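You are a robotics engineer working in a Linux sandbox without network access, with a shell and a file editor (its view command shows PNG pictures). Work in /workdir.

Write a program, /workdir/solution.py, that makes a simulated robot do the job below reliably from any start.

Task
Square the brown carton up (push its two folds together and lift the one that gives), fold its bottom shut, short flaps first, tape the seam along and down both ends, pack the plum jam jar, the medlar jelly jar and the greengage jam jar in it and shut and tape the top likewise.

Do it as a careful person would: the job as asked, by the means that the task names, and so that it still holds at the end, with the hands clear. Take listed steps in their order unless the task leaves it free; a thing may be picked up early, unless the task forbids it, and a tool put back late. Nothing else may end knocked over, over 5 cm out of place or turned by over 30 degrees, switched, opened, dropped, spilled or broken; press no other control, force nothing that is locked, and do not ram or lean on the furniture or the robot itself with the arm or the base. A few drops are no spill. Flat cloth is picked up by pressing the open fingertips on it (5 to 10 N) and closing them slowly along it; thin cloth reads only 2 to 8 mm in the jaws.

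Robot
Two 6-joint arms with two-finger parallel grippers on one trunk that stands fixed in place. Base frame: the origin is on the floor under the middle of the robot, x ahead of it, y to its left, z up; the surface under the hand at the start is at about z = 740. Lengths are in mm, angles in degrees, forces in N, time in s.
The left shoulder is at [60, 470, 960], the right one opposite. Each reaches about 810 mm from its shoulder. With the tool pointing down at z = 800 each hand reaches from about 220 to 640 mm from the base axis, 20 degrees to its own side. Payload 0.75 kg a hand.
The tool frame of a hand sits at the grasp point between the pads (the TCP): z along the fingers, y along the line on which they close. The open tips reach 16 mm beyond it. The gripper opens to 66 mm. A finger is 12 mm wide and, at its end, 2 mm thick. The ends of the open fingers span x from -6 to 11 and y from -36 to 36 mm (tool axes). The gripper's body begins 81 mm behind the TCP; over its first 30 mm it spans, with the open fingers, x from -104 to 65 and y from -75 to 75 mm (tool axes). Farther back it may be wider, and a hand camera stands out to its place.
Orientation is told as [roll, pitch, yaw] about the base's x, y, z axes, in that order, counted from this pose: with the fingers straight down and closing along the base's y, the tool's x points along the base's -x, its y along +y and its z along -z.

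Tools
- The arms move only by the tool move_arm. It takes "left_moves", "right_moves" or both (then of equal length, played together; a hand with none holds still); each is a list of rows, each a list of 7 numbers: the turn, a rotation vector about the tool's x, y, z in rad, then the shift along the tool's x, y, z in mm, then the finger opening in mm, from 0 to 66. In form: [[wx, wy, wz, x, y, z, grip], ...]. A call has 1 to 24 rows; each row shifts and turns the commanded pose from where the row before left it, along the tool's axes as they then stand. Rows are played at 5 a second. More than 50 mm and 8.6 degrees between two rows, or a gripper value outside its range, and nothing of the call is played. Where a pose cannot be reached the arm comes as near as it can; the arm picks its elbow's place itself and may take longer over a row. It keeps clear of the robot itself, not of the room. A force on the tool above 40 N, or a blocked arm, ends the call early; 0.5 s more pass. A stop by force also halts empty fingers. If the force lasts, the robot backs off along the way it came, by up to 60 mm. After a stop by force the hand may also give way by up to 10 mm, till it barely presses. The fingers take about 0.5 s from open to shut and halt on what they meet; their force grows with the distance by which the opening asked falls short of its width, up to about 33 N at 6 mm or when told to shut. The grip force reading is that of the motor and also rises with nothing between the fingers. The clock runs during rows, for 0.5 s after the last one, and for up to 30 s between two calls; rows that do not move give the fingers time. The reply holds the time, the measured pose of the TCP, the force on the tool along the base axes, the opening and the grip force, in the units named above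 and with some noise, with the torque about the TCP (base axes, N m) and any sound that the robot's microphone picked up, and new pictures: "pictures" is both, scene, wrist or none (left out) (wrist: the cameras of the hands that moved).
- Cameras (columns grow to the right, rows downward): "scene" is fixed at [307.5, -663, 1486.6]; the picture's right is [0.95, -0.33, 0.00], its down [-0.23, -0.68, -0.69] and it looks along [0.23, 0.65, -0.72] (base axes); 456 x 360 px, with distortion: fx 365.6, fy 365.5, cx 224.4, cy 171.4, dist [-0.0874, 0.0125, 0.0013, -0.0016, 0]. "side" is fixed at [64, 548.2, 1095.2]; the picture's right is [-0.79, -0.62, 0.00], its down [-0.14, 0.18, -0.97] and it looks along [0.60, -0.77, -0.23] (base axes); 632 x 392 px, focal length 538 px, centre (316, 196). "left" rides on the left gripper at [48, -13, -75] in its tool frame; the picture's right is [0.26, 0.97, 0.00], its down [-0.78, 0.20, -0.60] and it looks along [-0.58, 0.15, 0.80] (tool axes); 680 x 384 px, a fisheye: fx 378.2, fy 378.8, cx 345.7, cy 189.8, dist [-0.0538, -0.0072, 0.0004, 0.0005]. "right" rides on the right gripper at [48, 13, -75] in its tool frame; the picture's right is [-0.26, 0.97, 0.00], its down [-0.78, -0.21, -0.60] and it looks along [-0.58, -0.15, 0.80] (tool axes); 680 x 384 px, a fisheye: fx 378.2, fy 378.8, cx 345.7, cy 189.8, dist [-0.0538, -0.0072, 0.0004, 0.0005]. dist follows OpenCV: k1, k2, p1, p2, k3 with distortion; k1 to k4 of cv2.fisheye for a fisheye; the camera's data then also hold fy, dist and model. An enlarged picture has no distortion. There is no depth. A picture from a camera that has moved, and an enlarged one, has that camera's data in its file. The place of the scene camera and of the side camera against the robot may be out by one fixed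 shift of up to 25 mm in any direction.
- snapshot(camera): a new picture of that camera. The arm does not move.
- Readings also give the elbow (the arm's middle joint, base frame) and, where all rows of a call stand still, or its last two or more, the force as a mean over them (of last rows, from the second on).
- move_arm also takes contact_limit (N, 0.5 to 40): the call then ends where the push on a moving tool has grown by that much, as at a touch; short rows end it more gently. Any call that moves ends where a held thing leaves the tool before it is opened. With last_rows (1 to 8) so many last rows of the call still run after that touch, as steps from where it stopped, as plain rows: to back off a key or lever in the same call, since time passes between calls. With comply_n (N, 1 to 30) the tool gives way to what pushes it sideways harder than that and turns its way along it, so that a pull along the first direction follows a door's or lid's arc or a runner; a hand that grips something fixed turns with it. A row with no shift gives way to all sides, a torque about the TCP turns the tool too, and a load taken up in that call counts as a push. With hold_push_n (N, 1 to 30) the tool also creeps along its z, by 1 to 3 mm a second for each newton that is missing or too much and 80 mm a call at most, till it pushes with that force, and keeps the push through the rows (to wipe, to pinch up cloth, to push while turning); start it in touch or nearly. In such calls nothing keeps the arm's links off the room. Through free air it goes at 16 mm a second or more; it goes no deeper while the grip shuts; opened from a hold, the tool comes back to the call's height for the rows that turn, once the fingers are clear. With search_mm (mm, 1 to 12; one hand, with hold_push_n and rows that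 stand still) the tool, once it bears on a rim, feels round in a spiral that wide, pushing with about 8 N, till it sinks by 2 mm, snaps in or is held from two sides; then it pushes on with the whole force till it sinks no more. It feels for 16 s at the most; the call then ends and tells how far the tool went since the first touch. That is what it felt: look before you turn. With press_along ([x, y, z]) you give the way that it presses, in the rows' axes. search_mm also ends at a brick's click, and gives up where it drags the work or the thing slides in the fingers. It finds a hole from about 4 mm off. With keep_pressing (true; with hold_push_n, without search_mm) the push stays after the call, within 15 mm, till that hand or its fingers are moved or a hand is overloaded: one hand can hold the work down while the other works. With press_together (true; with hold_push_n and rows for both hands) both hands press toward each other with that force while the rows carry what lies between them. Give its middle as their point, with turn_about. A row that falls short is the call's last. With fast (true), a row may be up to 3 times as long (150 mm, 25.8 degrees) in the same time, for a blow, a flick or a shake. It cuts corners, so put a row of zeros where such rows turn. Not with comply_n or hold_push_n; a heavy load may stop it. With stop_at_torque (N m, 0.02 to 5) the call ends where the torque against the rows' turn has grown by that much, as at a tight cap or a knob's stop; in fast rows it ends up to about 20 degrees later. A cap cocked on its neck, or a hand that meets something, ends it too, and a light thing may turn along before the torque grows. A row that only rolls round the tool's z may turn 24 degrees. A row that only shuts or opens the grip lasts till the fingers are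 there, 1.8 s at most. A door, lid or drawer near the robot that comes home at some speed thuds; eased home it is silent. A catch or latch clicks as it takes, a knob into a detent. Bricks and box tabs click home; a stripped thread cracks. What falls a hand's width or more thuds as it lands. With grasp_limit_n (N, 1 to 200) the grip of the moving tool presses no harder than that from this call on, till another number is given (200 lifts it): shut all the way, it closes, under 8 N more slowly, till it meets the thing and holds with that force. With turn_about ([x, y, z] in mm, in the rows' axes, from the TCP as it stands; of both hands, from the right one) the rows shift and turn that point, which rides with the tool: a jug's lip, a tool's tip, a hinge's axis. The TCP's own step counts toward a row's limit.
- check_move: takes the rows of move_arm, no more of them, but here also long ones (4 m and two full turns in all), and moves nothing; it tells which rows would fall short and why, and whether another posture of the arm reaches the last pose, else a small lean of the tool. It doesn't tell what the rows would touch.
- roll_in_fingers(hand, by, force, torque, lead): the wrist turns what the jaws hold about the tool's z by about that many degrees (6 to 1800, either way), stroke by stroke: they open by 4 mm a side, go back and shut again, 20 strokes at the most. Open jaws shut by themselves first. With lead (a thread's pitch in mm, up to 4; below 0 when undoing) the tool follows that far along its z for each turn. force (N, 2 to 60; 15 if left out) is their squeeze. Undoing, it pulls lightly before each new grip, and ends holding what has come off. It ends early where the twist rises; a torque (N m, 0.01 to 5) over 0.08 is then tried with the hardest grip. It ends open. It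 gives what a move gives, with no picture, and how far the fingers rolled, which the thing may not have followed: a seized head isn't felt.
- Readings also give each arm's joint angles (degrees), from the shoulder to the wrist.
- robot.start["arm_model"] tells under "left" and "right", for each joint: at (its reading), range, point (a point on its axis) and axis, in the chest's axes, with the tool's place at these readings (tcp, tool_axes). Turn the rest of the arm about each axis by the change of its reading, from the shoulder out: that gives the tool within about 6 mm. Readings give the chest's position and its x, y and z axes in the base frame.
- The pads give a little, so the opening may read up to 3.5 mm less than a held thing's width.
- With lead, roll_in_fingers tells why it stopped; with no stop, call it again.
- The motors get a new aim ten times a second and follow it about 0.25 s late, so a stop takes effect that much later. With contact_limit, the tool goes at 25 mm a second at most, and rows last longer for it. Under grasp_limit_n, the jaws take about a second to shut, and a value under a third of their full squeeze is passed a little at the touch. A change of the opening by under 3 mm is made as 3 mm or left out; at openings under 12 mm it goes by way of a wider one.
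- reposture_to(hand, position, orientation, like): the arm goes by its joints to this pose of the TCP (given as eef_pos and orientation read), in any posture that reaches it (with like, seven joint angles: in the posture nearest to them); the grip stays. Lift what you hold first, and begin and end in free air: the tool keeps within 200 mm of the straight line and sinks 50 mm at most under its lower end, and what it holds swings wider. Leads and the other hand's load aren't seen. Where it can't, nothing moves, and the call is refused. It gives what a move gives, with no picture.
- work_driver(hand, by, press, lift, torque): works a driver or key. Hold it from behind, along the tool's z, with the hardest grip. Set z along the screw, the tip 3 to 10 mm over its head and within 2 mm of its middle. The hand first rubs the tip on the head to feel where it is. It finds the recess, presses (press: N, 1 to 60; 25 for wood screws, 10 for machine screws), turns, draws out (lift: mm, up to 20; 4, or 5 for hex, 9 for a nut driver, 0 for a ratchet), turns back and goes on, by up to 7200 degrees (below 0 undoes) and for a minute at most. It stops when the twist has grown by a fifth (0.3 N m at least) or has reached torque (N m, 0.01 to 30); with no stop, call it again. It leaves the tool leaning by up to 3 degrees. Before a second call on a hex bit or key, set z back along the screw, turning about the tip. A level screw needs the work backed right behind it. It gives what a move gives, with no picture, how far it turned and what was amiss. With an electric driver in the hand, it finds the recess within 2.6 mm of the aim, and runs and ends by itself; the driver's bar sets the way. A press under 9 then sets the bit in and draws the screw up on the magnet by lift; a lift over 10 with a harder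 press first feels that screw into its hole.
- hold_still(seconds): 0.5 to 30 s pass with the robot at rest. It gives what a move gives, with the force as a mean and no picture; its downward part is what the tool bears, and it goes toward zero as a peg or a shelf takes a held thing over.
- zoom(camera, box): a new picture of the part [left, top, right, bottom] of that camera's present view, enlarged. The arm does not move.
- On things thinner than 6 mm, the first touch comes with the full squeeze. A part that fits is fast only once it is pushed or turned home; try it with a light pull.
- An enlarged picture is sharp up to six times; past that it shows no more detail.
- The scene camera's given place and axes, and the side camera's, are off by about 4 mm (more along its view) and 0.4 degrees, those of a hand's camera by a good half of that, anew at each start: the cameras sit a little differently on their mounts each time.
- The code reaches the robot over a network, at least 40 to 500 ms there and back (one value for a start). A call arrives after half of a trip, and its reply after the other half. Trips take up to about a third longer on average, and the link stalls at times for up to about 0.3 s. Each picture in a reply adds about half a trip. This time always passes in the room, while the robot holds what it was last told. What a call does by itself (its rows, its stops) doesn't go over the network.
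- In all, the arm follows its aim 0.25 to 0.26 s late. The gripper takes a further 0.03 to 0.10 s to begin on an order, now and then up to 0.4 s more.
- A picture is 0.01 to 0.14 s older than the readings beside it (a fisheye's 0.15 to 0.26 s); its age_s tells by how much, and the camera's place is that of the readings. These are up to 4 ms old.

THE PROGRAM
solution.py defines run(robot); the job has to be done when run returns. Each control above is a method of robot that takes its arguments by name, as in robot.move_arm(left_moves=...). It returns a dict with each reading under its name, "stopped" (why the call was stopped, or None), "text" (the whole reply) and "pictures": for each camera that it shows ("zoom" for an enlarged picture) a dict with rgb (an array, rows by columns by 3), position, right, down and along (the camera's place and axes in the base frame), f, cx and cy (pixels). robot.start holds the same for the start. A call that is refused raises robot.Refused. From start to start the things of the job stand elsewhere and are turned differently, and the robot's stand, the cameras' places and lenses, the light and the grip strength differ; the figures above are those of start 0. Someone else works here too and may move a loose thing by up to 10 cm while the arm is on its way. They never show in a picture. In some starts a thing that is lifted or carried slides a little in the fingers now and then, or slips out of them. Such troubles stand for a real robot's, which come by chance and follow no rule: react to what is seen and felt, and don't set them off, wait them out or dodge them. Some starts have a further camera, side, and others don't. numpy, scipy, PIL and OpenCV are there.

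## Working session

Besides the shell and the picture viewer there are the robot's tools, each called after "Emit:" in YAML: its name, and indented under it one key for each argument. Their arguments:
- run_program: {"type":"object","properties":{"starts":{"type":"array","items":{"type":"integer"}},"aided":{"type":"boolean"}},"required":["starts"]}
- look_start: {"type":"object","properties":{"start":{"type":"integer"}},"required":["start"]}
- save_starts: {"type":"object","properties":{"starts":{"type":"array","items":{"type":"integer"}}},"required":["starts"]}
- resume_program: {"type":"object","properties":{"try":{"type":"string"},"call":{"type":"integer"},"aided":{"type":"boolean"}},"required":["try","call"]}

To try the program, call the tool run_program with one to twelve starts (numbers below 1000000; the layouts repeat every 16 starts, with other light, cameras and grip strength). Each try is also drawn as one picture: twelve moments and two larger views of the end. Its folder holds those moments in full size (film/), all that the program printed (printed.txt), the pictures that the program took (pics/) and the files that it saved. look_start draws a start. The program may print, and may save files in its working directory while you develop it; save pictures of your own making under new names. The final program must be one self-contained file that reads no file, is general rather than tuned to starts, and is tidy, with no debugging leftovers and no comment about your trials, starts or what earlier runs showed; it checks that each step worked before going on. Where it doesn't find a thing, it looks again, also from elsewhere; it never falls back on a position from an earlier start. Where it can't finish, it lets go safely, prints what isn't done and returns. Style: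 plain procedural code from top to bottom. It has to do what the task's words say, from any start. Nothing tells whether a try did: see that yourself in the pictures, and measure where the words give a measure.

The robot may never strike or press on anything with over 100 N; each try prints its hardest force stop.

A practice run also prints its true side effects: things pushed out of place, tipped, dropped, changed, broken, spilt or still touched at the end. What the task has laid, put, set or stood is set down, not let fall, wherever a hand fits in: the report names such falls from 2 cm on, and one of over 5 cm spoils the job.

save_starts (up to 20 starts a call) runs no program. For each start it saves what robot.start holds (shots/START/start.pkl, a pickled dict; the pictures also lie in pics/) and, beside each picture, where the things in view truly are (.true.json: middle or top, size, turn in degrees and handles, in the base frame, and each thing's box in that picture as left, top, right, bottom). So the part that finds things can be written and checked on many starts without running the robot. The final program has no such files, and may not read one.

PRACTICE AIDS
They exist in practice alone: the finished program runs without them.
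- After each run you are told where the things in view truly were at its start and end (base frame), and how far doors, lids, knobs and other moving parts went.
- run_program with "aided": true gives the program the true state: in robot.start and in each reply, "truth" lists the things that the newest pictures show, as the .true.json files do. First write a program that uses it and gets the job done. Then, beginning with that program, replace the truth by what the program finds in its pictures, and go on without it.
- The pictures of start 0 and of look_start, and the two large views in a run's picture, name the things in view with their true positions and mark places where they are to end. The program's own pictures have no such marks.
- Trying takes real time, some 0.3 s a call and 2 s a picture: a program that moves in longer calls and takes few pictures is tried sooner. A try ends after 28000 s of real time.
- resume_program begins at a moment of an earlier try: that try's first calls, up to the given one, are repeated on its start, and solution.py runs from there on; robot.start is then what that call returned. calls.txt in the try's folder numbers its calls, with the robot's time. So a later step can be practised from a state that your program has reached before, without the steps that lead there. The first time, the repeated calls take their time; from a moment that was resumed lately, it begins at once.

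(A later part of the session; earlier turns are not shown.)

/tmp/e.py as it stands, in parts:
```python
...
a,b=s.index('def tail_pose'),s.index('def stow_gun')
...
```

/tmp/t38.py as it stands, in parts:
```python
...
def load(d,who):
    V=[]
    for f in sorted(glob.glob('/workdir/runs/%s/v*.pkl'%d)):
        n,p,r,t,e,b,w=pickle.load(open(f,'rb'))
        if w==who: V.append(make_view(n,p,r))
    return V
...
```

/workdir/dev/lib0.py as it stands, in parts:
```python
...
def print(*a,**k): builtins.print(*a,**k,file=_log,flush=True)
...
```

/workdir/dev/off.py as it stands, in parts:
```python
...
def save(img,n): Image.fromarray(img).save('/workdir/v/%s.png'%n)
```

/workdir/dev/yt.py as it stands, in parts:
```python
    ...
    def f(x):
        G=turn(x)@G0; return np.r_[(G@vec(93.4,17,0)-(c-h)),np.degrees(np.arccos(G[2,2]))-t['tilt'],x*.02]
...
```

Emit:
run_program:
  starts: [2,3,5,8,10,12,14,15,23]
  aided: true

```text
start 2: the program ran to its end; ended at 1776 s after 1062 calls; force stops 0; side effects: none; picture: runs/074_start2/film.png
truly, at the start (base frame, mm): brown carton middle [429.0, -66.0, 742.0], turned -78.0 degrees; plum jam jar middle [284.0, 167.0, 772.0], turned -147.0 degrees; brown carton inside top [388.0, -75.0, 813.0], turned -78.0 degrees; medlar jelly jar middle [421.0, 375.0, 772.0], turned 125.0 degrees; greengage jam jar middle [491.0, 258.0, 772.0], turned -63.0 degrees; brown carton left bottom flap middle [345.0, -53.0, 748.0], turned to 0.0 degrees (shut 90.0, open 0.0); brown carton front bottom flap middle [347.0, -83.0, 742.0], turned to 0.0 degrees (shut 90.0, open 0.0); brown carton left wall middle [423.0, -36.0, 748.0], turned to 2.0 degrees (shut 90.0, open 0.0); brown carton left top flap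 middle [501.0, -20.0, 748.0], turned to 0.0 degrees (shut 90.0, open 0.0); brown carton front top flap middle [511.0, -48.0, 742.0], turned to 0.0 degrees (shut 90.0, open 0.0); brown carton back bottom flap middle [377.0, -220.0, 751.0], turned to 0.0 degrees (shut 90.0, open 0.0); brown carton back wall middle [458.0, -203.0, 751.0], turned to 178.0 degrees (shut 90.0, open 0.0); brown carton right bottom flap middle [387.0, -249.0, 744.0], turned to -0.0 degrees (shut 90.0, open 0.0); brown carton right wall middle [465.0, -232.0, 744.0], turned to 2.0 degrees (shut 90.0, open 0.0); brown carton back top flap middle [540.0, -185.0, 751.0], turned to 0.0 degrees (shut 90.0, open 0.0); leaflet middle [753.0, -96.0, 873.0], turned -97.0 degrees
truly, at the end (base frame, mm): brown carton middle [331.0, -184.0, 790.0], turned 153.0 degrees
truly, parts that move: brown carton left bottom flap turns from 90 (shut) to 0 (open) degrees: 0 at the start, -4.4 to 103.2 on the way, 89.7 at the end; brown carton front bottom flap turns from 90 (shut) to 0 (open) degrees: 0 at the start, -0.3 to 90.3 on the way, 90 at the end; brown carton left wall turns from 90 (shut) to 0 (open) degrees: 2 at the start, 2 to 135 on the way, 87.3 at the end; brown carton left top flap turns from 90 (shut) to 0 (open) degrees: 0 at the start, 0 to 103.9 on the way, 90 at the end; brown carton front top flap turns from 90 (shut) to 0 (open) degrees: 0 at the start, -5.3 to 90.4 on the way, 90.2 at the end; brown carton back bottom flap turns from 90 (shut) to 0 (open) degrees: 0 at the start, -0.7 to 90.3 on the way, 90 at the end; brown carton back wall turns from 90 (shut) to 0 (open) degrees: 178 at the start, 45 to 178 on the way, 92.7 at the end; brown carton right bottom flap turns from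 90 (shut) to 0 (open) degrees: -0 at the start, -0 to 104.6 on the way, 89.7 at the end
Trouble: the tape does not cover the seam and both ends.
The carton is packed and taped.

start 3: the program ran to its end; ended at 1679 s after 1018 calls; force stops 0; side effects: none; picture: runs/074_start3/film.png
truly, at the start (base frame, mm): brown carton middle [455.0, -180.0, 742.0], turned -90.0 degrees; plum jam jar middle [611.0, 124.0, 772.0], turned 173.0 degrees; brown carton inside top [413.0, -180.0, 813.0], turned -90.0 degrees; medlar jelly jar middle [398.0, 19.0, 772.0], turned -171.0 degrees; greengage jam jar middle [532.0, 57.0, 772.0], turned 177.0 degrees; brown carton left bottom flap middle [375.0, -150.0, 748.0], turned to 0.0 degrees (shut 90.0, open 0.0); brown carton front bottom flap middle [371.0, -180.0, 742.0], turned to 0.0 degrees (shut 90.0, open 0.0); brown carton left wall middle [455.0, -150.0, 748.0], turned to 2.0 degrees (shut 90.0, open 0.0); brown carton back bottom flap middle [371.0, -320.0, 751.0], turned to 0.0 degrees (shut 90.0, open 0.0); brown carton right bottom flap middle [375.0, -350.0, 744.0], turned to -0.0 degrees (shut 90.0, open 0.0); brown carton left top flap middle [535.0, -150.0, 748.0], turned to 0.0 degrees (shut 90.0, open 0.0); brown carton back wall middle [455.0, -320.0, 751.0], turned to 178.0 degrees (shut 90.0, open 0.0); brown carton front top flap middle [539.0, -180.0, 742.0], turned to 0.0 degrees (shut 90.0, open 0.0)
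truly, at the end (base frame, mm): brown carton middle [322.0, -181.0, 790.0], turned 150.0 degrees
truly, parts that move: brown carton left bottom flap turns from 90 (shut) to 0 (open) degrees: 0 at the start, -4.4 to 103.9 on the way, 89.7 at the end; brown carton front bottom flap turns from 90 (shut) to 0 (open) degrees: 0 at the start, -2.4 to 90.4 on the way, 90 at the end; brown carton left wall turns from 90 (shut) to 0 (open) degrees: 2 at the start, 2 to 135 on the way, 87.3 at the end; brown carton back bottom flap turns from 90 (shut) to 0 (open) degrees: 0 at the start, -3.1 to 90.5 on the way, 90 at the end; brown carton right bottom flap turns from 90 (shut) to 0 (open) degrees: -0 at the start, -0 to 110.2 on the way, 89.7 at the end; brown carton left top flap turns from 90 (shut) to 0 (open) degrees: 0 at the start, -0.3 to 104.6 on the way, 90 at the end; brown carton back wall turns from 90 (shut) to 0 (open) degrees: 178 at the start, 45 to 178 on the way, 92.7 at the end; brown carton front top flap turns from 90 (shut) to 0 (open) degrees: 0 at the start, -1.4 to 90.3 on the way, 90.2 at the end
Trouble: the carton is not where it was.
The carton is packed and taped.

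start 5: the program ran to its end; ended at 1859 s after 1135 calls; force stops 0; side effects: none; picture: runs/074_start5/film.png
truly, at the start (base frame, mm): brown carton middle [355.0, -180.0, 742.0], turned -90.0 degrees; plum jam jar middle [555.0, -36.0, 772.0], turned 58.0 degrees; brown carton inside top [313.0, -180.0, 813.0], turned -90.0 degrees; medlar jelly jar middle [570.0, 92.0, 772.0], turned -178.0 degrees; greengage jam jar middle [350.0, 116.0, 772.0], turned 142.0 degrees; brown carton left bottom flap middle [275.0, -150.0, 748.0], turned to 0.0 degrees (shut 90.0, open 0.0); brown carton left wall middle [355.0, -150.0, 748.0], turned to 2.0 degrees (shut 90.0, open 0.0); brown carton front bottom flap middle [271.0, -180.0, 742.0], turned to 0.0 degrees (shut 90.0, open 0.0); brown carton left top flap middle [435.0, -150.0, 748.0], turned to 0.0 degrees (shut 90.0, open 0.0); brown carton front top flap middle [439.0, -180.0, 742.0], turned to 0.0 degrees (shut 90.0, open 0.0); brown carton back wall middle [355.0, -320.0, 751.0], turned to 178.0 degrees (shut 90.0, open 0.0); brown carton back bottom flap middle [271.0, -320.0, 751.0], turned to 0.0 degrees (shut 90.0, open 0.0); brown carton back top flap middle [439.0, -320.0, 751.0], turned to 0.0 degrees (shut 90.0, open 0.0); brown carton right bottom flap middle [275.0, -350.0, 744.0], turned to -0.0 degrees (shut 90.0, open 0.0); brown carton right wall middle [355.0, -350.0, 744.0], turned to 2.0 degrees (shut 90.0, open 0.0); brown carton right top flap middle [435.0, -350.0, 744.0], turned to -0.0 degrees (shut 90.0, open 0.0)
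truly, at the end (base frame, mm): brown carton middle [333.0, -181.0, 790.0], turned 152.0 degrees
truly, parts that move: brown carton left bottom flap turns from 90 (shut) to 0 (open) degrees: 0 at the start, -3.9 to 107.6 on the way, 89.7 at the end; brown carton left wall turns from 90 (shut) to 0 (open) degrees: 2 at the start, 2 to 135 on the way, 89.7 at the end; brown carton front bottom flap turns from 90 (shut) to 0 (open) degrees: 0 at the start, -1.5 to 90.3 on the way, 90 at the end; brown carton left top flap turns from 90 (shut) to 0 (open) degrees: 0 at the start, -0.1 to 106.1 on the way, 90 at the end; brown carton front top flap turns from 90 (shut) to 0 (open) degrees: 0 at the start, -5.4 to 90.4 on the way, 90.2 at the end; brown carton back wall turns from 90 (shut) to 0 (open) degrees: 178 at the start, 45 to 178 on the way, 90.3 at the end; brown carton back bottom flap turns from 90 (shut) to 0 (open) degrees: 0 at the start, -1.5 to 90.3 on the way, 90 at the end; brown carton back top flap turns from 90 (shut) to 0 (open) degrees: 0 at the start, -4.7 to 90.6 on the way, 90.3 at the end
Trouble: the fingers have missed the jar.
Trouble: the tape does not cover the seam and both ends.
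The carton is packed and taped.

start 8: the program ran to its end; ended at 2202 s after 1222 calls; force stops 3, the hardest at 45 N; side effects: none; picture: runs/074_start8/film.png
truly, at the start (base frame, mm): brown carton middle [244.0, -193.0, 742.0], turned -90.0 degrees; plum jam jar middle [376.0, -17.0, 772.0], turned 174.0 degrees; brown carton inside top [202.0, -193.0, 813.0], turned -90.0 degrees; medlar jelly jar middle [478.0, 169.0, 772.0], turned -24.0 degrees; greengage jam jar middle [324.0, 157.0, 772.0], turned -11.0 degrees; brown carton back top flap middle [329.0, -332.0, 751.0], turned to 0.0 degrees (shut 90.0, open 0.0); brown carton front top flap middle [328.0, -192.0, 742.0], turned to 0.0 degrees (shut 90.0, open 0.0); brown carton left top flap middle [324.0, -162.0, 748.0], turned to 0.0 degrees (shut 90.0, open 0.0); brown carton back wall middle [245.0, -333.0, 751.0], turned to 178.0 degrees (shut 90.0, open 0.0); brown carton left wall middle [244.0, -163.0, 748.0], turned to 2.0 degrees (shut 90.0, open 0.0); red tape gun middle [419.0, -515.0, 769.0], turned 22.0 degrees; brown carton back bottom flap middle [161.0, -333.0, 751.0], turned to 0.0 degrees (shut 90.0, open 0.0); brown carton front bottom flap middle [160.0, -193.0, 742.0], turned to 0.0 degrees (shut 90.0, open 0.0); brown carton left bottom flap middle [164.0, -163.0, 748.0], turned to 0.0 degrees (shut 90.0, open 0.0); leaflet middle [729.0, -209.0, 873.0], turned -93.0 degrees
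truly, at the end (base frame, mm): brown carton middle [327.0, -179.0, 790.0], turned 153.0 degrees
truly, parts that move: brown carton back top flap turns from 90 (shut) to 0 (open) degrees: 0 at the start, -3.8 to 90.3 on the way, 90.3 at the end; brown carton front top flap turns from 90 (shut) to 0 (open) degrees: 0 at the start, -1.3 to 90.4 on the way, 90.2 at the end; brown carton left top flap turns from 90 (shut) to 0 (open) degrees: 0 at the start, 0 to 105.4 on the way, 90 at the end; brown carton back wall turns from 90 (shut) to 0 (open) degrees: 178 at the start, 45 to 178 on the way, 90.4 at the end; brown carton left wall turns from 90 (shut) to 0 (open) degrees: 2 at the start, 2 to 135 on the way, 89.6 at the end; brown carton back bottom flap turns from 90 (shut) to 0 (open) degrees: 0 at the start, -2 to 90.3 on the way, 90 at the end; brown carton front bottom flap turns from 90 (shut) to 0 (open) degrees: 0 at the start, -1.8 to 90.3 on the way, 90 at the end; brown carton left bottom flap turns from 90 (shut) to 0 (open) degrees: 0 at the start, -4.5 to 107.2 on the way, 89.7 at the end
Trouble: the jar has slipped out of the fingers.
Trouble: a hand is blocked.
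Trouble: a hand is blocked.
Trouble: a hand is blocked.
Trouble: the tape does not cover the seam and both ends.
The carton is packed and taped.

start 10: the program ran to its end; ended at 1554 s after 870 calls; force stops 0; side effects: none; picture: runs/074_start10/film.png
truly, at the start (base frame, mm): brown carton middle [400.0, -66.0, 742.0], turned -82.0 degrees; plum jam jar middle [335.0, 126.0, 772.0], turned -27.0 degrees; brown carton inside top [358.0, -72.0, 813.0], turned -82.0 degrees; medlar jelly jar middle [233.0, 108.0, 772.0], turned -91.0 degrees; greengage jam jar middle [471.0, 122.0, 772.0], turned 98.0 degrees; brown carton front bottom flap middle [317.0, -78.0, 742.0], turned to 0.0 degrees (shut 90.0, open 0.0); brown carton back bottom flap middle [337.0, -216.0, 751.0], turned to 0.0 degrees (shut 90.0, open 0.0); brown carton left bottom flap middle [316.0, -47.0, 748.0], turned to 0.0 degrees (shut 90.0, open 0.0); brown carton back wall middle [420.0, -204.0, 751.0], turned to 178.0 degrees (shut 90.0, open 0.0); brown carton left wall middle [395.0, -36.0, 748.0], turned to 2.0 degrees (shut 90.0, open 0.0); brown carton right bottom flap middle [345.0, -245.0, 744.0], turned to -0.0 degrees (shut 90.0, open 0.0); brown carton right wall middle [424.0, -234.0, 744.0], turned to 2.0 degrees (shut 90.0, open 0.0); brown carton left top flap middle [474.0, -24.0, 748.0], turned to 0.0 degrees (shut 90.0, open 0.0); brown carton front top flap middle [483.0, -53.0, 742.0], turned to 0.0 degrees (shut 90.0, open 0.0); brown carton back top flap middle [503.0, -192.0, 751.0], turned to 0.0 degrees (shut 90.0, open 0.0); brown carton right top flap middle [503.0, -222.0, 744.0], turned to -0.0 degrees (shut 90.0, open 0.0)
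truly, at the end (base frame, mm): brown carton middle [327.0, -175.0, 790.0], turned 151.0 degrees
truly, parts that move: brown carton front bottom flap turns from 90 (shut) to 0 (open) degrees: 0 at the start, -0.6 to 90.4 on the way, 90 at the end; brown carton back bottom flap turns from 90 (shut) to 0 (open) degrees: 0 at the start, -1.3 to 90.3 on the way, 90 at the end; brown carton left bottom flap turns from 90 (shut) to 0 (open) degrees: 0 at the start, -4.3 to 106.5 on the way, 89.7 at the end; brown carton back wall turns from 90 (shut) to 0 (open) degrees: 178 at the start, 45 to 178 on the way, 91.5 at the end; brown carton left wall turns from 90 (shut) to 0 (open) degrees: 2 at the start, 2 to 135 on the way, 88.5 at the end; brown carton right bottom flap turns from 90 (shut) to 0 (open) degrees: -0 at the start, -0 to 106.3 on the way, 89.7 at the end; brown carton right wall turns from 90 (shut) to 0 (open) degrees: 2 at the start, 2 to 135 on the way, 88.5 at the end; brown carton left top flap turns from 90 (shut) to 0 (open) degrees: 0 at the start, -0.1 to 105.5 on the way, 90 at the end
The carton is packed and taped.

start 12: the program ran to its end; ended at 1808 s after 1116 calls; force stops 0; side effects: none; picture: runs/074_start12/film.png
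truly, at the start (base frame, mm): brown carton middle [476.0, -116.0, 742.0], turned -98.0 degrees; plum jam jar middle [483.0, 85.0, 772.0], turned 6.0 degrees; brown carton inside top [435.0, -110.0, 813.0], turned -98.0 degrees; medlar jelly jar middle [362.0, 207.0, 772.0], turned -20.0 degrees; greengage jam jar middle [559.0, 124.0, 772.0], turned -9.0 degrees; brown carton back bottom flap middle [373.0, -242.0, 751.0], turned to 0.0 degrees (shut 90.0, open 0.0); brown carton front bottom flap middle [393.0, -104.0, 742.0], turned to 0.0 degrees (shut 90.0, open 0.0); brown carton left bottom flap middle [401.0, -75.0, 748.0], turned to 0.0 degrees (shut 90.0, open 0.0); brown carton back wall middle [456.0, -254.0, 751.0], turned to 178.0 degrees (shut 90.0, open 0.0); brown carton left wall middle [481.0, -86.0, 748.0], turned to 2.0 degrees (shut 90.0, open 0.0); brown carton back top flap middle [539.0, -266.0, 751.0], turned to 0.0 degrees (shut 90.0, open 0.0); brown carton left top flap middle [560.0, -97.0, 748.0], turned to 0.0 degrees (shut 90.0, open 0.0); brown carton front top flap middle [559.0, -128.0, 742.0], turned to 0.0 degrees (shut 90.0, open 0.0); red tape gun middle [495.0, -454.0, 769.0], turned 33.0 degrees
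truly, at the end (base frame, mm): brown carton middle [326.0, -178.0, 790.0], turned 149.0 degrees
truly, parts that move: brown carton back bottom flap turns from 90 (shut) to 0 (open) degrees: 0 at the start, -0.2 to 90.6 on the way, 90 at the end; brown carton front bottom flap turns from 90 (shut) to 0 (open) degrees: 0 at the start, 0 to 90.3 on the way, 90 at the end; brown carton left bottom flap turns from 90 (shut) to 0 (open) degrees: 0 at the start, -4.4 to 107.7 on the way, 89.7 at the end; brown carton back wall turns from 90 (shut) to 0 (open) degrees: 178 at the start, 45 to 178 on the way, 92.7 at the end; brown carton left wall turns from 90 (shut) to 0 (open) degrees: 2 at the start, 2 to 135 on the way, 87.3 at the end; brown carton back top flap turns from 90 (shut) to 0 (open) degrees: 0 at the start, -2.5 to 90.4 on the way, 90.3 at the end; brown carton left top flap turns from 90 (shut) to 0 (open) degrees: 0 at the start, 0 to 106.5 on the way, 90 at the end; brown carton front top flap turns from 90 (shut) to 0 (open) degrees: 0 at the start, -4.3 to 90.4 on the way, 90.2 at the end
Trouble: the tape does not cover the seam and both ends.
The carton is packed and taped.

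start 14: the program ran to its end; ended at 1556 s after 931 calls; force stops 0; side effects: none; picture: runs/074_start14/film.png
truly, at the start (base frame, mm): brown carton middle [281.0, -178.0, 742.0], turned -83.0 degrees; plum jam jar middle [507.0, 77.0, 772.0], turned 62.0 degrees; brown carton inside top [239.0, -183.0, 813.0], turned -83.0 degrees; medlar jelly jar middle [393.0, 205.0, 772.0], turned 174.0 degrees; greengage jam jar middle [342.0, 19.0, 772.0], turned -60.0 degrees; brown carton left top flap middle [357.0, -139.0, 748.0], turned to 0.0 degrees (shut 90.0, open 0.0); brown carton front top flap middle [364.0, -169.0, 742.0], turned to 0.0 degrees (shut 90.0, open 0.0); brown carton left wall middle [278.0, -148.0, 748.0], turned to 2.0 degrees (shut 90.0, open 0.0); brown carton back top flap middle [381.0, -307.0, 751.0], turned to 0.0 degrees (shut 90.0, open 0.0); brown carton back wall middle [298.0, -317.0, 751.0], turned to 178.0 degrees (shut 90.0, open 0.0); brown carton right top flap middle [380.0, -338.0, 744.0], turned to -0.0 degrees (shut 90.0, open 0.0); brown carton left bottom flap middle [198.0, -158.0, 748.0], turned to 0.0 degrees (shut 90.0, open 0.0); brown carton right wall middle [301.0, -347.0, 744.0], turned to 2.0 degrees (shut 90.0, open 0.0); brown carton front bottom flap middle [198.0, -188.0, 742.0], turned to 0.0 degrees (shut 90.0, open 0.0); brown carton back bottom flap middle [214.0, -327.0, 751.0], turned to 0.0 degrees (shut 90.0, open 0.0); brown carton right bottom flap middle [222.0, -357.0, 744.0], turned to -0.0 degrees (shut 90.0, open 0.0)
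truly, at the end (base frame, mm): brown carton middle [320.0, -182.0, 790.0], turned 153.0 degrees
truly, parts that move: brown carton left top flap turns from 90 (shut) to 0 (open) degrees: 0 at the start, 0 to 105.7 on the way, 90 at the end; brown carton front top flap turns from 90 (shut) to 0 (open) degrees: 0 at the start, -4 to 90.4 on the way, 90.2 at the end; brown carton left wall turns from 90 (shut) to 0 (open) degrees: 2 at the start, 2 to 135 on the way, 89.8 at the end; brown carton back top flap turns from 90 (shut) to 0 (open) degrees: 0 at the start, -1.6 to 90.7 on the way, 90.3 at the end; brown carton back wall turns from 90 (shut) to 0 (open) degrees: 178 at the start, 45 to 178 on the way, 90.2 at the end; brown carton right top flap turns from 90 (shut) to 0 (open) degrees: -0 at the start, -0 to 102.9 on the way, 90 at the end; brown carton left bottom flap turns from 90 (shut) to 0 (open) degrees: 0 at the start, -4.3 to 104.8 on the way, 89.7 at the end; brown carton right wall turns from 90 (shut) to 0 (open) degrees: 2 at the start, 2 to 135 on the way, 89.8 at the end
The carton is packed and taped.

start 15: the program ran to its end; ended at 428 s after 242 calls; force stops 0; side effects: none; picture: runs/074_start15/film.png
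truly, at the start (base frame, mm): brown carton middle [305.0, -30.0, 742.0], turned -90.0 degrees; plum jam jar middle [423.0, 109.0, 772.0], turned -175.0 degrees; brown carton inside top [263.0, -30.0, 813.0], turned -90.0 degrees; medlar jelly jar middle [442.0, 321.0, 772.0], turned -161.0 degrees; greengage jam jar middle [529.0, 125.0, 772.0], turned -35.0 degrees; brown carton left wall middle [305.0, 0.0, 748.0], turned to 2.0 degrees (shut 90.0, open 0.0); brown carton left bottom flap middle [225.0, 0.0, 748.0], turned to 0.0 degrees (shut 90.0, open 0.0); brown carton front bottom flap middle [221.0, -30.0, 742.0], turned to 0.0 degrees (shut 90.0, open 0.0); brown carton back wall middle [305.0, -170.0, 751.0], turned to 178.0 degrees (shut 90.0, open 0.0); brown carton back bottom flap middle [221.0, -170.0, 751.0], turned to 0.0 degrees (shut 90.0, open 0.0); brown carton left top flap middle [385.0, 0.0, 748.0], turned to 0.0 degrees (shut 90.0, open 0.0); brown carton front top flap middle [389.0, -30.0, 742.0], turned to 0.0 degrees (shut 90.0, open 0.0); brown carton right wall middle [305.0, -200.0, 744.0], turned to 2.0 degrees (shut 90.0, open 0.0); brown carton back top flap middle [389.0, -170.0, 751.0], turned to 0.0 degrees (shut 90.0, open 0.0); brown carton right bottom flap middle [225.0, -200.0, 744.0], turned to -0.0 degrees (shut 90.0, open 0.0); brown carton right top flap middle [385.0, -200.0, 744.0], turned to -0.0 degrees (shut 90.0, open 0.0)
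truly, at the end (base frame, mm): plum jam jar middle [591.0, 404.0, 772.0], turned -130.0 degrees; brown carton inside top [263.0, -30.0, 813.0], turned -90.0 degrees; medlar jelly jar middle [442.0, 321.0, 772.0], turned -161.0 degrees; greengage jam jar middle [500.0, 403.0, 772.0], turned -5.0 degrees
truly, parts that move: brown carton left wall turns from 90 (shut) to 0 (open) degrees: 2 at the start, 2 to 2 on the way, 2 at the end; brown carton left bottom flap turns from 90 (shut) to 0 (open) degrees: 0 at the start, 0 to 0 on the way, 0 at the end; brown carton front bottom flap turns from 90 (shut) to 0 (open) degrees: 0 at the start, 0 to 0 on the way, 0 at the end; brown carton back wall turns from 90 (shut) to 0 (open) degrees: 178 at the start, 178 to 178 on the way, 178 at the end; brown carton back bottom flap turns from 90 (shut) to 0 (open) degrees: 0 at the start, 0 to 0 on the way, 0 at the end; brown carton left top flap turns from 90 (shut) to 0 (open) degrees: 0 at the start, 0 to 0 on the way, 0 at the end; brown carton front top flap turns from 90 (shut) to 0 (open) degrees: 0 at the start, 0 to 0 on the way, 0 at the end; brown carton right wall turns from 90 (shut) to 0 (open) degrees: 2 at the start, 2 to 2 on the way, 2 at the end
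Trouble: the arm has no room or reach for a step.
Trouble: the carton does not look as it should.
Trouble: the carton does not look as it should.
Trouble: the carton does not look as it should.
Trouble: the carton does not look as it should.
Trouble: the carton does not look as it should.
Trouble: the carton does not look as it should.
Trouble: the carton does not look as it should.
Not done: move the jars aside, lay the carton ready, square it up, stand it bottom up, fold its bottom shut, tape its bottom, lay the tape gun aside, pack the jars, fold its top shut, tape its top, put the tape gun back.

start 23: the program ran to its end; ended at 3674 s after 1787 calls; force stops 5, the hardest at 40 N; side effects: none; picture: runs/074_start23/film.png
truly, at the start (base frame, mm): plum jam jar middle [353.0, 208.0, 772.0], turned -123.0 degrees; brown carton inside top [455.0, -174.0, 813.0], turned -118.0 degrees; medlar jelly jar middle [597.0, -11.0, 772.0], turned 117.0 degrees; greengage jam jar middle [318.0, 62.0, 772.0], turned 75.0 degrees; brown carton back bottom flap middle [352.0, -278.0, 751.0], turned to 0.0 degrees (shut 90.0, open 0.0); brown carton front bottom flap middle [418.0, -155.0, 742.0], turned to 0.0 degrees (shut 90.0, open 0.0); brown carton left bottom flap middle [436.0, -130.0, 748.0], turned to 0.0 degrees (shut 90.0, open 0.0); brown carton right bottom flap middle [342.0, -307.0, 744.0], turned to -0.0 degrees (shut 90.0, open 0.0); brown carton back wall middle [426.0, -318.0, 751.0], turned to 178.0 degrees (shut 90.0, open 0.0); brown carton left wall middle [506.0, -168.0, 748.0], turned to 2.0 degrees (shut 90.0, open 0.0); brown carton back top flap middle [500.0, -357.0, 751.0], turned to 0.0 degrees (shut 90.0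, open 0.0); brown carton left top flap middle [577.0, -205.0, 748.0], turned to 0.0 degrees (shut 90.0, open 0.0); brown carton front top flap middle [566.0, -234.0, 742.0], turned to 0.0 degrees (shut 90.0, open 0.0)
truly, at the end (base frame, mm): brown carton middle [336.0, -192.0, 790.0], turned 158.0 degrees; plum jam jar middle [363.0, -83.0, 778.0], turned -11.0 degrees; medlar jelly jar middle [380.0, -140.0, 778.0], turned 14.0 degrees; greengage jam jar middle [330.0, -157.0, 778.0], turned 7.0 degrees; brown carton front top flap middle [336.0, -192.0, 874.0], turned to -0.5 degrees (shut 90.0, open 0.0)
truly, parts that move: brown carton back bottom flap turns from 90 (shut) to 0 (open) degrees: 0 at the start, 0 to 90.5 on the way, 89.9 at the end; brown carton front bottom flap turns from 90 (shut) to 0 (open) degrees: 0 at the start, -0.1 to 90.4 on the way, 89.9 at the end; brown carton left bottom flap turns from 90 (shut) to 0 (open) degrees: 0 at the start, -4.5 to 106 on the way, 89.6 at the end; brown carton right bottom flap turns from 90 (shut) to 0 (open) degrees: -0 at the start, -0 to 111.1 on the way, 89.6 at the end; brown carton back wall turns from 90 (shut) to 0 (open) degrees: 178 at the start, 45 to 178 on the way, 90.6 at the end; brown carton left wall turns from 90 (shut) to 0 (open) degrees: 2 at the start, 2 to 135 on the way, 89.4 at the end; brown carton back top flap turns from 90 (shut) to 0 (open) degrees: 0 at the start, -1.8 to 17.4 on the way, 4.2 at the end; brown carton left top flap turns from 90 (shut) to 0 (open) degrees: 0 at the start, 0 to 2.6 on the way, 1.3 at the end
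Trouble: the tape does not cover the seam and both ends.
Trouble: the tape does not cover the seam and both ends.
Trouble: the tape does not cover the seam and both ends.
Trouble: the fingers have missed the jar.
Trouble: a hand is blocked.
Trouble: a hand is blocked.
Trouble: a hand is blocked.
Trouble: a hand is blocked.
Trouble: a hand is blocked.
Trouble: a hand is blocked.
Trouble: a hand is blocked.
Trouble: a hand is blocked.
Not done: fold its top shut, tape its top, put the tape gun back.
```

```bash
cd /workdir
cp -r src /tmp/src_074; cut -c1-190 runs/074_start15/log.txt | head -32; echo; grep -n "CK\|TROUBLE" runs/074_start23/log.txt | cut -c1-100 | tail -18; awk '/^CK 9/{f=1} f' runs/074_start23/log.txt | head -32 | cut -c1-210
```

```text
calibrated (308 -102 -90) 4 (-0.12 -0.01 0.05 0.41 -0.64 -2) (0.89 0.5 -0.48 -2.4 -2.5 2.7)
plum jam jar:((426 106 0) 0 0.62) medlar jelly jar:((722 -30 0) 0 0.34) greengage jam jar:((526 118 0) 0 0.47) ((392 -436 0) 4 0.42) ((610 -100 0) -2 0.63)
CK 1 t 131.2
plum jam jar (422 108 772) False 0.72 0.98
hold jar 47 (0.37 -0.77 -0.78)
greengage jam jar (530 123 772) False 0.8 0.75
hold jar 47 (0.82 0.48 -0.77)
TROUBLE park_jars the arm has no room or reach for a step t 189.6
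survey 0.47 C (310 -103 745) yaw -90 up (57 -0 -0) sq 1.7 
survey 0.56 C (310 -104 744) yaw -90 up (57 0 -0) sq 1.9 
TROUBLE park_jars the carton does not look as it should t 219.1
REACH right:((45 6.7 66 18.4 128 2.4) -1.6)
REACH right:((45 5.6 67 18.5 127 3) -1.4)
survey 0.56 C (309 -103 745) yaw -90 up (57 -0 -0) sq 2 
survey 0.61 C (309 -103 744) yaw -90 up (57 0 -0) sq 2 
TROUBLE park_jars the carton does not look as it should t 251.1
REACH right:((45 6.7 66 18.4 128 2.4) -1.6)
REACH right:((45 5.6 67 18.5 127 3) -1.4)
survey 0.58 C (311 -104 744) yaw -90 up (57 -0 -0) sq 1.8 
survey 0.57 C (309 -104 745) yaw -90 up (57 0 -0) sq 2.1 
TROUBLE park_jars the carton does not look as it should t 283.1
REACH right:((45 6.7 66 18.4 128 2.4) -1.6)
REACH right:((45 5.6 67 18.5 127 3) -1.4)
survey 0.55 C (309 -103 745) yaw -90 up (57 -0 -0) sq 1.9 
survey 0.57 C (310 -104 744) yaw -90 up (57 0 -0) sq 1.7 
TROUBLE park_jars the carton does not look as it should t 314.9
REACH right:((45 6.7 66 18.4 128 2.4) -1.6)
REACH right:((45 5.6 67 18.5 127 3) -1.4)
survey 0.53 C (309 -103 744) yaw -90 up (57 -0 -0) sq 1.5 
survey 0.58 C (309 -104 745) yaw -90 up (57 0 -0) sq 1.8 
TROUBLE park_jars the carton does not look as it should t 346.8
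REACH right:((45 6.7 66 18.4 128 2.4) -1.6)

46:CK 4 t 600.6
52:CK 5 t 655.8
64:CK 6 t 794.1
113:TROUBLE tape_seam the tape does not cover the seam and both ends t 1129.5
164:TROUBLE tape_seam the tape does not cover the seam and both ends t 1451.5
215:TROUBLE tape_seam the tape does not cover the seam and both ends t 1772.7
269:CK 7 t 2167.9
272:CK 8 t 2175.3
280:TROUBLE pack_jars the fingers have missed the jar t 2298.8
302:CK 9 t 2528.1
310:TROUBLE <lambda> a hand is blocked t 2635.7
320:TROUBLE <lambda> a hand is blocked t 2781.3
330:TROUBLE <lambda> a hand is blocked t 2929.8
340:TROUBLE <lambda> a hand is blocked t 3075.6
350:TROUBLE <lambda> a hand is blocked t 3217.3
360:TROUBLE <lambda> a hand is blocked t 3359.7
370:TROUBLE <lambda> a hand is blocked t 3503.9
380:TROUBLE <lambda> a hand is blocked t 3646.9
CK 9 t 2528.1
posture left 23 2 (21 44 120 -62 -72 -4.7)
recheck carry_box 0.94 1.3
carried C (363 -105 790) yaw 153 up (-0 0 57) sq 89 lb:90 bb:90 fb:90 rb:90 bt:4 L (0 -0 3) (-4 18 9) 65 R (0 1 2) (-6 -9 6) 66
survey 0.98 C (360 -108 788) yaw 153 up (0 -0 57) sq 90 fb:90 bb:90 lb:90 rb:90 bt:4
  is C (363 -105 790) yaw 153 up (0 0 57) sq 89 lb:90 bb:90 fb:90 rb:90 bt:4
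recheck fold_short_flaps 0.81 2.7
STOP stopped in row 2 (right hand): the arm was blocked (hand on something outside); the commanded pose is now the measured one
TROUBLE <lambda> a hand is blocked t 2635.7
survey 0.95 C (359 -126 788) yaw 158 up (0 -0 57) sq 90 fb:90 bb:90 lb:90 rb:90 bt:4
  is C (363 -124 790) yaw 158 up (0 0 57) sq 89 lb:90 bb:90 fb:90 rb:90 bt:4
posture left 24 2 (37 65 64 98 70 -148)
recheck carry_box 0.87 2.2
carried C (364 -109 790) yaw 153 up (0 0 57) sq 89 lb:90 bb:90 fb:90 rb:90 bt:4 L (-2 -3 2) (-3 12 3) 66 R (-0 -2 1) (-4 -11 9) 65
survey 0.96 C (360 -112 788) yaw 153 up (1 -0 57) sq 90 fb:90 bb:90 lb:90 rb:90 bt:4
  is C (364 -109 790) yaw 153 up (0 -0 57) sq 89 lb:90 bb:90 fb:90 rb:90 bt:4
recheck fold_short_flaps 0.82 2.4
STOP stopped in row 2 (left hand): the force on the tool passed its limit at 40 N (the readings are from after the stop); the commanded pose is now the measured one
TROUBLE <lambda> a hand is blocked t 2781.3
survey 0.98 C (358 -128 788) yaw 157 up (0 -0 57) sq 90 fb:90 bb:90 lb:90 rb:90 bt:4
  is C (362 -126 790) yaw 157 up (-0 -0 57) sq 89 lb:90 bb:90 fb:90 rb:90 bt:4
posture left 24 2 (37 66 61 97 71 -146)
recheck carry_box 0.85 1.3
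carried C (363 -108 790) yaw 153 up (0 0 57) sq 89 lb:90 bb:90 fb:90 rb:90 bt:4 L (-1 -2 2) (1 9 4) 66 R (-1 -1 1) (-6 -12 6) 66
survey 0.95 C (360 -111 788) yaw 153 up (0 -0 57) sq 90 fb:90 bb:90 lb:90 rb:90 bt:4
  is C (363 -108 790) yaw 153 up (-0 -0 57) sq 89 lb:90 bb:90 fb:90 rb:90 bt:4
recheck fold_short_flaps 0.81 2.4
STOP stopped in row 2 (right hand): the arm was blocked (hand on something outside); the commanded pose is now the measured one
TROUBLE <lambda> a hand is blocked t 2929.8
survey 0.96 C (359 -127 789) yaw 157 up (0 -0 57) sq 90 fb:90 bb:90 lb:90 rb:90 bt:4
  is C (362 -124 790) yaw 158 up (-0 0 57) sq 89 lb:90 bb:90 fb:90 rb:90 bt:4
posture left 24 2 (37 65 62 98 71 -147)
```

```bash
cd /workdir; python3 - <<'E'
import pickle,numpy as np,glob
from PIL import Image
fs=sorted(glob.glob('runs/074_start15/v*.pkl'))
print([(f[-7:-4],pickle.load(open(f,'rb'))[-1][:6]) for f in fs[:26]])
ims=[pickle.load(open(fs[n],'rb'))[1]['rgb'] for n in (0,1,2,3,18,19)]
im=Image.fromarray(np.vstack([np.hstack(ims[:3]),np.hstack(ims[3:])])); im.resize((1632,614)).save('v/a.png')
E
```

```text
[('001', 'overvi'), ('002', 'overvi'), ('003', 'overvi'), ('004', 'overvi'), ('005', 'calibr'), ('006', 'calibr'), ('007', 'calibr'), ('008', 'calibr'), ('009', 'calibr'), ('010', 'calibr'), ('011', 'calibr'), ('012', 'calibr'), ('013', 'calibr'), ('014', 'calibr'), ('015', 'calibr'), ('016', 'calibr'), ('017', 'locate'), ('018', 'locate'), ('019', 'survey'), ('020', 'survey'), ('021', 'survey'), ('022', 'survey'), ('023', 'survey'), ('024', 'survey'), ('025', 'survey'), ('026', 'survey')]
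```

View /workdir/v/a.png

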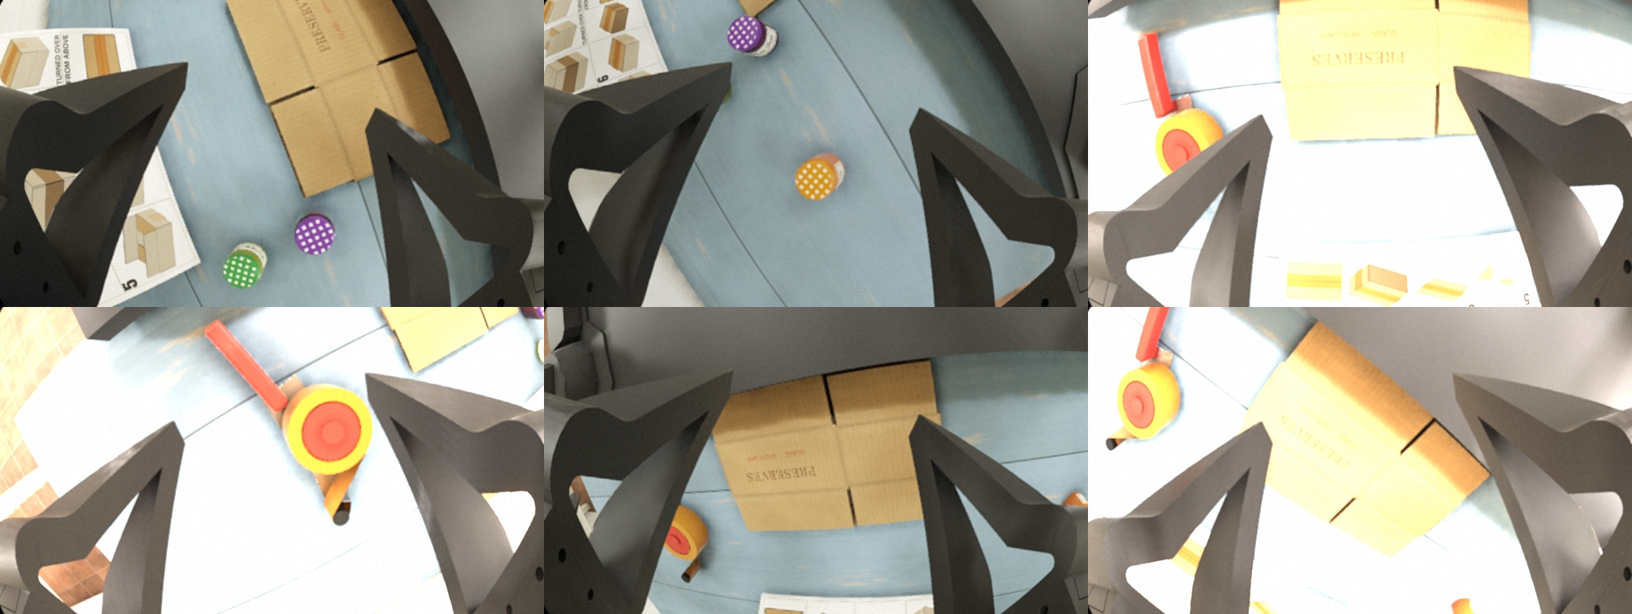

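```bash
cd /workdir; ls shots | wc -l; ls shots | sort -n | tr '\n' ' '; cat > dev/expo.py <<'E'
import pickle,glob,numpy as np,sys
rows=[]
for f in glob.glob('/workdir/shots/*/start.pkl'):
    r=pickle.load(open(f,'rb')); s=int(f.split('/')[-2])
    for h in('left','right'):
        im=r['pictures'][h]['rgb'][:150,230:450].reshape(-1,3).astype(float)
        b=im[(im[:,2]>=im[:,0])&(im.max(1)>50)]
        if len(b)>500: rows.append((np.median(b.mean(1)),s,h[0],np.median(b,0).astype(int).tolist()))
rows.sort(); print(len(rows)); print(np.percentile([r[0] for r in rows],[0,2,5,10,25,50,75,90,95,98,100]).round())
for r in rows[:6]+rows[-12:]: print(r[1:],end=' ')
E
python3 dev/expo.py
```

```text
16
0 1 2 3 4 5 6 7 8 9 10 11 12 13 14 15 31
[137. 146. 156. 164. 172. 181. 193. 207. 218. 237. 255.]
(6, 'l', [131, 140, 140]) (2, 'r', [141, 155, 160]) (13, 'l', [142, 165, 177]) (7, 'l', [149, 168, 176]) (13, 'r', [138, 169, 188]) (6, 'r', [154, 167, 177]) (10, 'l', [166, 185, 196]) (9, 'r', [165, 189, 206]) (5, 'l', [174, 193, 199]) (3, 'r', [181, 197, 201]) (12, 'r', [184, 196, 203]) (3, 'l', [180, 197, 207]) (4, 'l', [178, 200, 216]) (12, 'l', [194, 207, 215]) (8, 'r', [189, 209, 223]) (0, 'r', [189, 211, 228]) (11, 'r', [216, 228, 233]) (15, 'r', [255, 255, 255]) 
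```

Emit:
save_starts:
  starts: [100,101,102,103,104,105,106,107,108,109,110,111,112,113,114,115,116,117,118,119]

```text
shots/100: start.pkl, pics/000_scene.true.json, pics/000_right.true.json, pics/000_left.true.json, pics/000_side.true.json
shots/101: start.pkl, pics/000_scene.true.json, pics/000_right.true.json, pics/000_left.true.json, pics/000_side.true.json
shots/102: start.pkl, pics/000_scene.true.json, pics/000_right.true.json, pics/000_left.true.json, pics/000_side.true.json
shots/103: start.pkl, pics/000_scene.true.json, pics/000_right.true.json, pics/000_left.true.json, pics/000_side.true.json
shots/104: start.pkl, pics/000_scene.true.json, pics/000_right.true.json, pics/000_left.true.json, pics/000_side.true.json
shots/105: start.pkl, pics/000_scene.true.json, pics/000_right.true.json, pics/000_left.true.json, pics/000_side.true.json
shots/106: start.pkl, pics/000_scene.true.json, pics/000_right.true.json, pics/000_left.true.json, pics/000_side.true.json
shots/107: start.pkl, pics/000_scene.true.json, pics/000_right.true.json, pics/000_left.true.json, pics/000_side.true.json
shots/108: start.pkl, pics/000_scene.true.json, pics/000_right.true.json, pics/000_left.true.json, pics/000_side.true.json
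shots/109: start.pkl, pics/000_scene.true.json, pics/000_right.true.json, pics/000_left.true.json, pics/000_side.true.json
shots/110: start.pkl, pics/000_scene.true.json, pics/000_right.true.json, pics/000_left.true.json, pics/000_side.true.json
shots/111: start.pkl, pics/000_scene.true.json, pics/000_right.true.json, pics/000_left.true.json, pics/000_side.true.json
shots/112: start.pkl, pics/000_scene.true.json, pics/000_right.true.json, pics/000_left.true.json, pics/000_side.true.json
shots/113: start.pkl, pics/000_scene.true.json, pics/000_right.true.json, pics/000_left.true.json, pics/000_side.true.json
shots/114: start.pkl, pics/000_scene.true.json, pics/000_right.true.json, pics/000_left.true.json, pics/000_side.true.json
shots/115: start.pkl, pics/000_scene.true.json, pics/000_right.true.json, pics/000_left.true.json, pics/000_side.true.json
shots/116: start.pkl, pics/000_scene.true.json, pics/000_right.true.json, pics/000_left.true.json, pics/000_side.true.json
shots/117: start.pkl, pics/000_scene.true.json, pics/000_right.true.json, pics/000_left.true.json, pics/000_side.true.json
shots/118: start.pkl, pics/000_scene.true.json, pics/000_right.true.json, pics/000_left.true.json, pics/000_side.true.json
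shots/119: start.pkl, pics/000_scene.true.json, pics/000_right.true.json, pics/000_left.true.json, pics/000_side.true.json
```

Emit:
save_starts:
  starts: [120,121,122,123,124,125,126,127,128,129,130,131,132,133,134,135,136,137,138,139]

```text
shots/120: start.pkl, pics/000_scene.true.json, pics/000_right.true.json, pics/000_left.true.json, pics/000_side.true.json
shots/121: start.pkl, pics/000_scene.true.json, pics/000_right.true.json, pics/000_left.true.json, pics/000_side.true.json
shots/122: start.pkl, pics/000_scene.true.json, pics/000_right.true.json, pics/000_left.true.json, pics/000_side.true.json
shots/123: start.pkl, pics/000_scene.true.json, pics/000_right.true.json, pics/000_left.true.json, pics/000_side.true.json
shots/124: start.pkl, pics/000_scene.true.json, pics/000_right.true.json, pics/000_left.true.json, pics/000_side.true.json
shots/125: start.pkl, pics/000_scene.true.json, pics/000_right.true.json, pics/000_left.true.json, pics/000_side.true.json
shots/126: start.pkl, pics/000_scene.true.json, pics/000_right.true.json, pics/000_left.true.json, pics/000_side.true.json
shots/127: start.pkl, pics/000_scene.true.json, pics/000_right.true.json, pics/000_left.true.json, pics/000_side.true.json
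shots/128: start.pkl, pics/000_scene.true.json, pics/000_right.true.json, pics/000_left.true.json, pics/000_side.true.json
shots/129: start.pkl, pics/000_scene.true.json, pics/000_right.true.json, pics/000_left.true.json, pics/000_side.true.json
shots/130: start.pkl, pics/000_scene.true.json, pics/000_right.true.json, pics/000_left.true.json, pics/000_side.true.json
shots/131: start.pkl, pics/000_scene.true.json, pics/000_right.true.json, pics/000_left.true.json, pics/000_side.true.json
shots/132: start.pkl, pics/000_scene.true.json, pics/000_right.true.json, pics/000_left.true.json, pics/000_side.true.json
shots/133: start.pkl, pics/000_scene.true.json, pics/000_right.true.json, pics/000_left.true.json, pics/000_side.true.json
shots/134: start.pkl, pics/000_scene.true.json, pics/000_right.true.json, pics/000_left.true.json, pics/000_side.true.json
shots/135: start.pkl, pics/000_scene.true.json, pics/000_right.true.json, pics/000_left.true.json, pics/000_side.true.json
shots/136: start.pkl, pics/000_scene.true.json, pics/000_right.true.json, pics/000_left.true.json, pics/000_side.true.json
shots/137: start.pkl, pics/000_scene.true.json, pics/000_right.true.json, pics/000_left.true.json, pics/000_side.true.json
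shots/138: start.pkl, pics/000_scene.true.json, pics/000_right.true.json, pics/000_left.true.json, pics/000_side.true.json
shots/139: start.pkl, pics/000_scene.true.json, pics/000_right.true.json, pics/000_left.true.json, pics/000_side.true.json
```

Emit:
save_starts:
  starts: [140,141,142,143,144,145,146,147,148,149,150,151,152,153,154,155,156,157,158,159]

```text
shots/140: start.pkl, pics/000_scene.true.json, pics/000_right.true.json, pics/000_left.true.json, pics/000_side.true.json
shots/141: start.pkl, pics/000_scene.true.json, pics/000_right.true.json, pics/000_left.true.json, pics/000_side.true.json
shots/142: start.pkl, pics/000_scene.true.json, pics/000_right.true.json, pics/000_left.true.json, pics/000_side.true.json
shots/143: start.pkl, pics/000_scene.true.json, pics/000_right.true.json, pics/000_left.true.json, pics/000_side.true.json
shots/144: start.pkl, pics/000_scene.true.json, pics/000_right.true.json, pics/000_left.true.json, pics/000_side.true.json
shots/145: start.pkl, pics/000_scene.true.json, pics/000_right.true.json, pics/000_left.true.json, pics/000_side.true.json
shots/146: start.pkl, pics/000_scene.true.json, pics/000_right.true.json, pics/000_left.true.json, pics/000_side.true.json
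shots/147: start.pkl, pics/000_scene.true.json, pics/000_right.true.json, pics/000_left.true.json, pics/000_side.true.json
shots/148: start.pkl, pics/000_scene.true.json, pics/000_right.true.json, pics/000_left.true.json, pics/000_side.true.json
shots/149: start.pkl, pics/000_scene.true.json, pics/000_right.true.json, pics/000_left.true.json, pics/000_side.true.json
shots/150: start.pkl, pics/000_scene.true.json, pics/000_right.true.json, pics/000_left.true.json, pics/000_side.true.json
shots/151: start.pkl, pics/000_scene.true.json, pics/000_right.true.json, pics/000_left.true.json, pics/000_side.true.json
shots/152: start.pkl, pics/000_scene.true.json, pics/000_right.true.json, pics/000_left.true.json, pics/000_side.true.json
shots/153: start.pkl, pics/000_scene.true.json, pics/000_right.true.json, pics/000_left.true.json, pics/000_side.true.json
shots/154: start.pkl, pics/000_scene.true.json, pics/000_right.true.json, pics/000_left.true.json, pics/000_side.true.json
shots/155: start.pkl, pics/000_scene.true.json, pics/000_right.true.json, pics/000_left.true.json, pics/000_side.true.json
shots/156: start.pkl, pics/000_scene.true.json, pics/000_right.true.json, pics/000_left.true.json, pics/000_side.true.json
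shots/157: start.pkl, pics/000_scene.true.json, pics/000_right.true.json, pics/000_left.true.json, pics/000_side.true.json
shots/158: start.pkl, pics/000_scene.true.json, pics/000_right.true.json, pics/000_left.true.json, pics/000_side.true.json
shots/159: start.pkl, pics/000_scene.true.json, pics/000_right.true.json, pics/000_left.true.json, pics/000_side.true.json
```

```bash
cd /workdir; python3 dev/expo.py; python3 - <<'E'
import pickle,glob,numpy as np
from PIL import Image
L=[]
for f in glob.glob('/workdir/shots/*/start.pkl'):
    r=pickle.load(open(f,'rb')); s=int(f.split('/')[-2])
    for h in('left','right'): im=r['pictures'][h]['rgb']; L.append((np.percentile(im[:200,200:480].mean(2),60),s,h,im))
L.sort(key=lambda x:x[0]); P=L[:8]+L[-8:]; print([(p[1],p[2][0],int(p[0])) for p in P])
Image.fromarray(np.vstack([np.hstack([p[3] for p in P[k:k+4]]) for k in range(0,16,4)])).resize((1360,768)).save('v/a.png')
E
```

```text
138
[112. 136. 144. 152. 163. 175. 188. 200. 210. 230. 255.]
(139, 'l', [107, 117, 112]) (126, 'l', [116, 134, 145]) (117, 'r', [112, 138, 151]) (6, 'l', [131, 140, 140]) (122, 'r', [126, 141, 147]) (141, 'r', [126, 140, 151]) (12, 'l', [194, 207, 215]) (151, 'l', [194, 211, 216]) (154, 'r', [177, 211, 234]) (8, 'r', [189, 209, 223]) (0, 'r', [189, 211, 228]) (120, 'r', [193, 215, 233]) (120, 'l', [197, 220, 234]) (113, 'l', [193, 226, 244]) (11, 'r', [216, 228, 233]) (150, 'r', [225, 243, 251]) (15, 'r', [255, 255, 255]) (155, 'r', [255, 255, 255]) [(131, 'l', 50), (147, 'l', 80), (112, 'l', 85), (139, 'l', 113), (117, 'r', 125), (126, 'l', 132), (141, 'r', 135), (6, 'l', 140), (12, 'l', 209), (120, 'r', 210), (154, 'r', 214), (113, 'l', 219), (120, 'l', 220), (155, 'r', 236), (150, 'r', 236), (15, 'r', 241)]
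```

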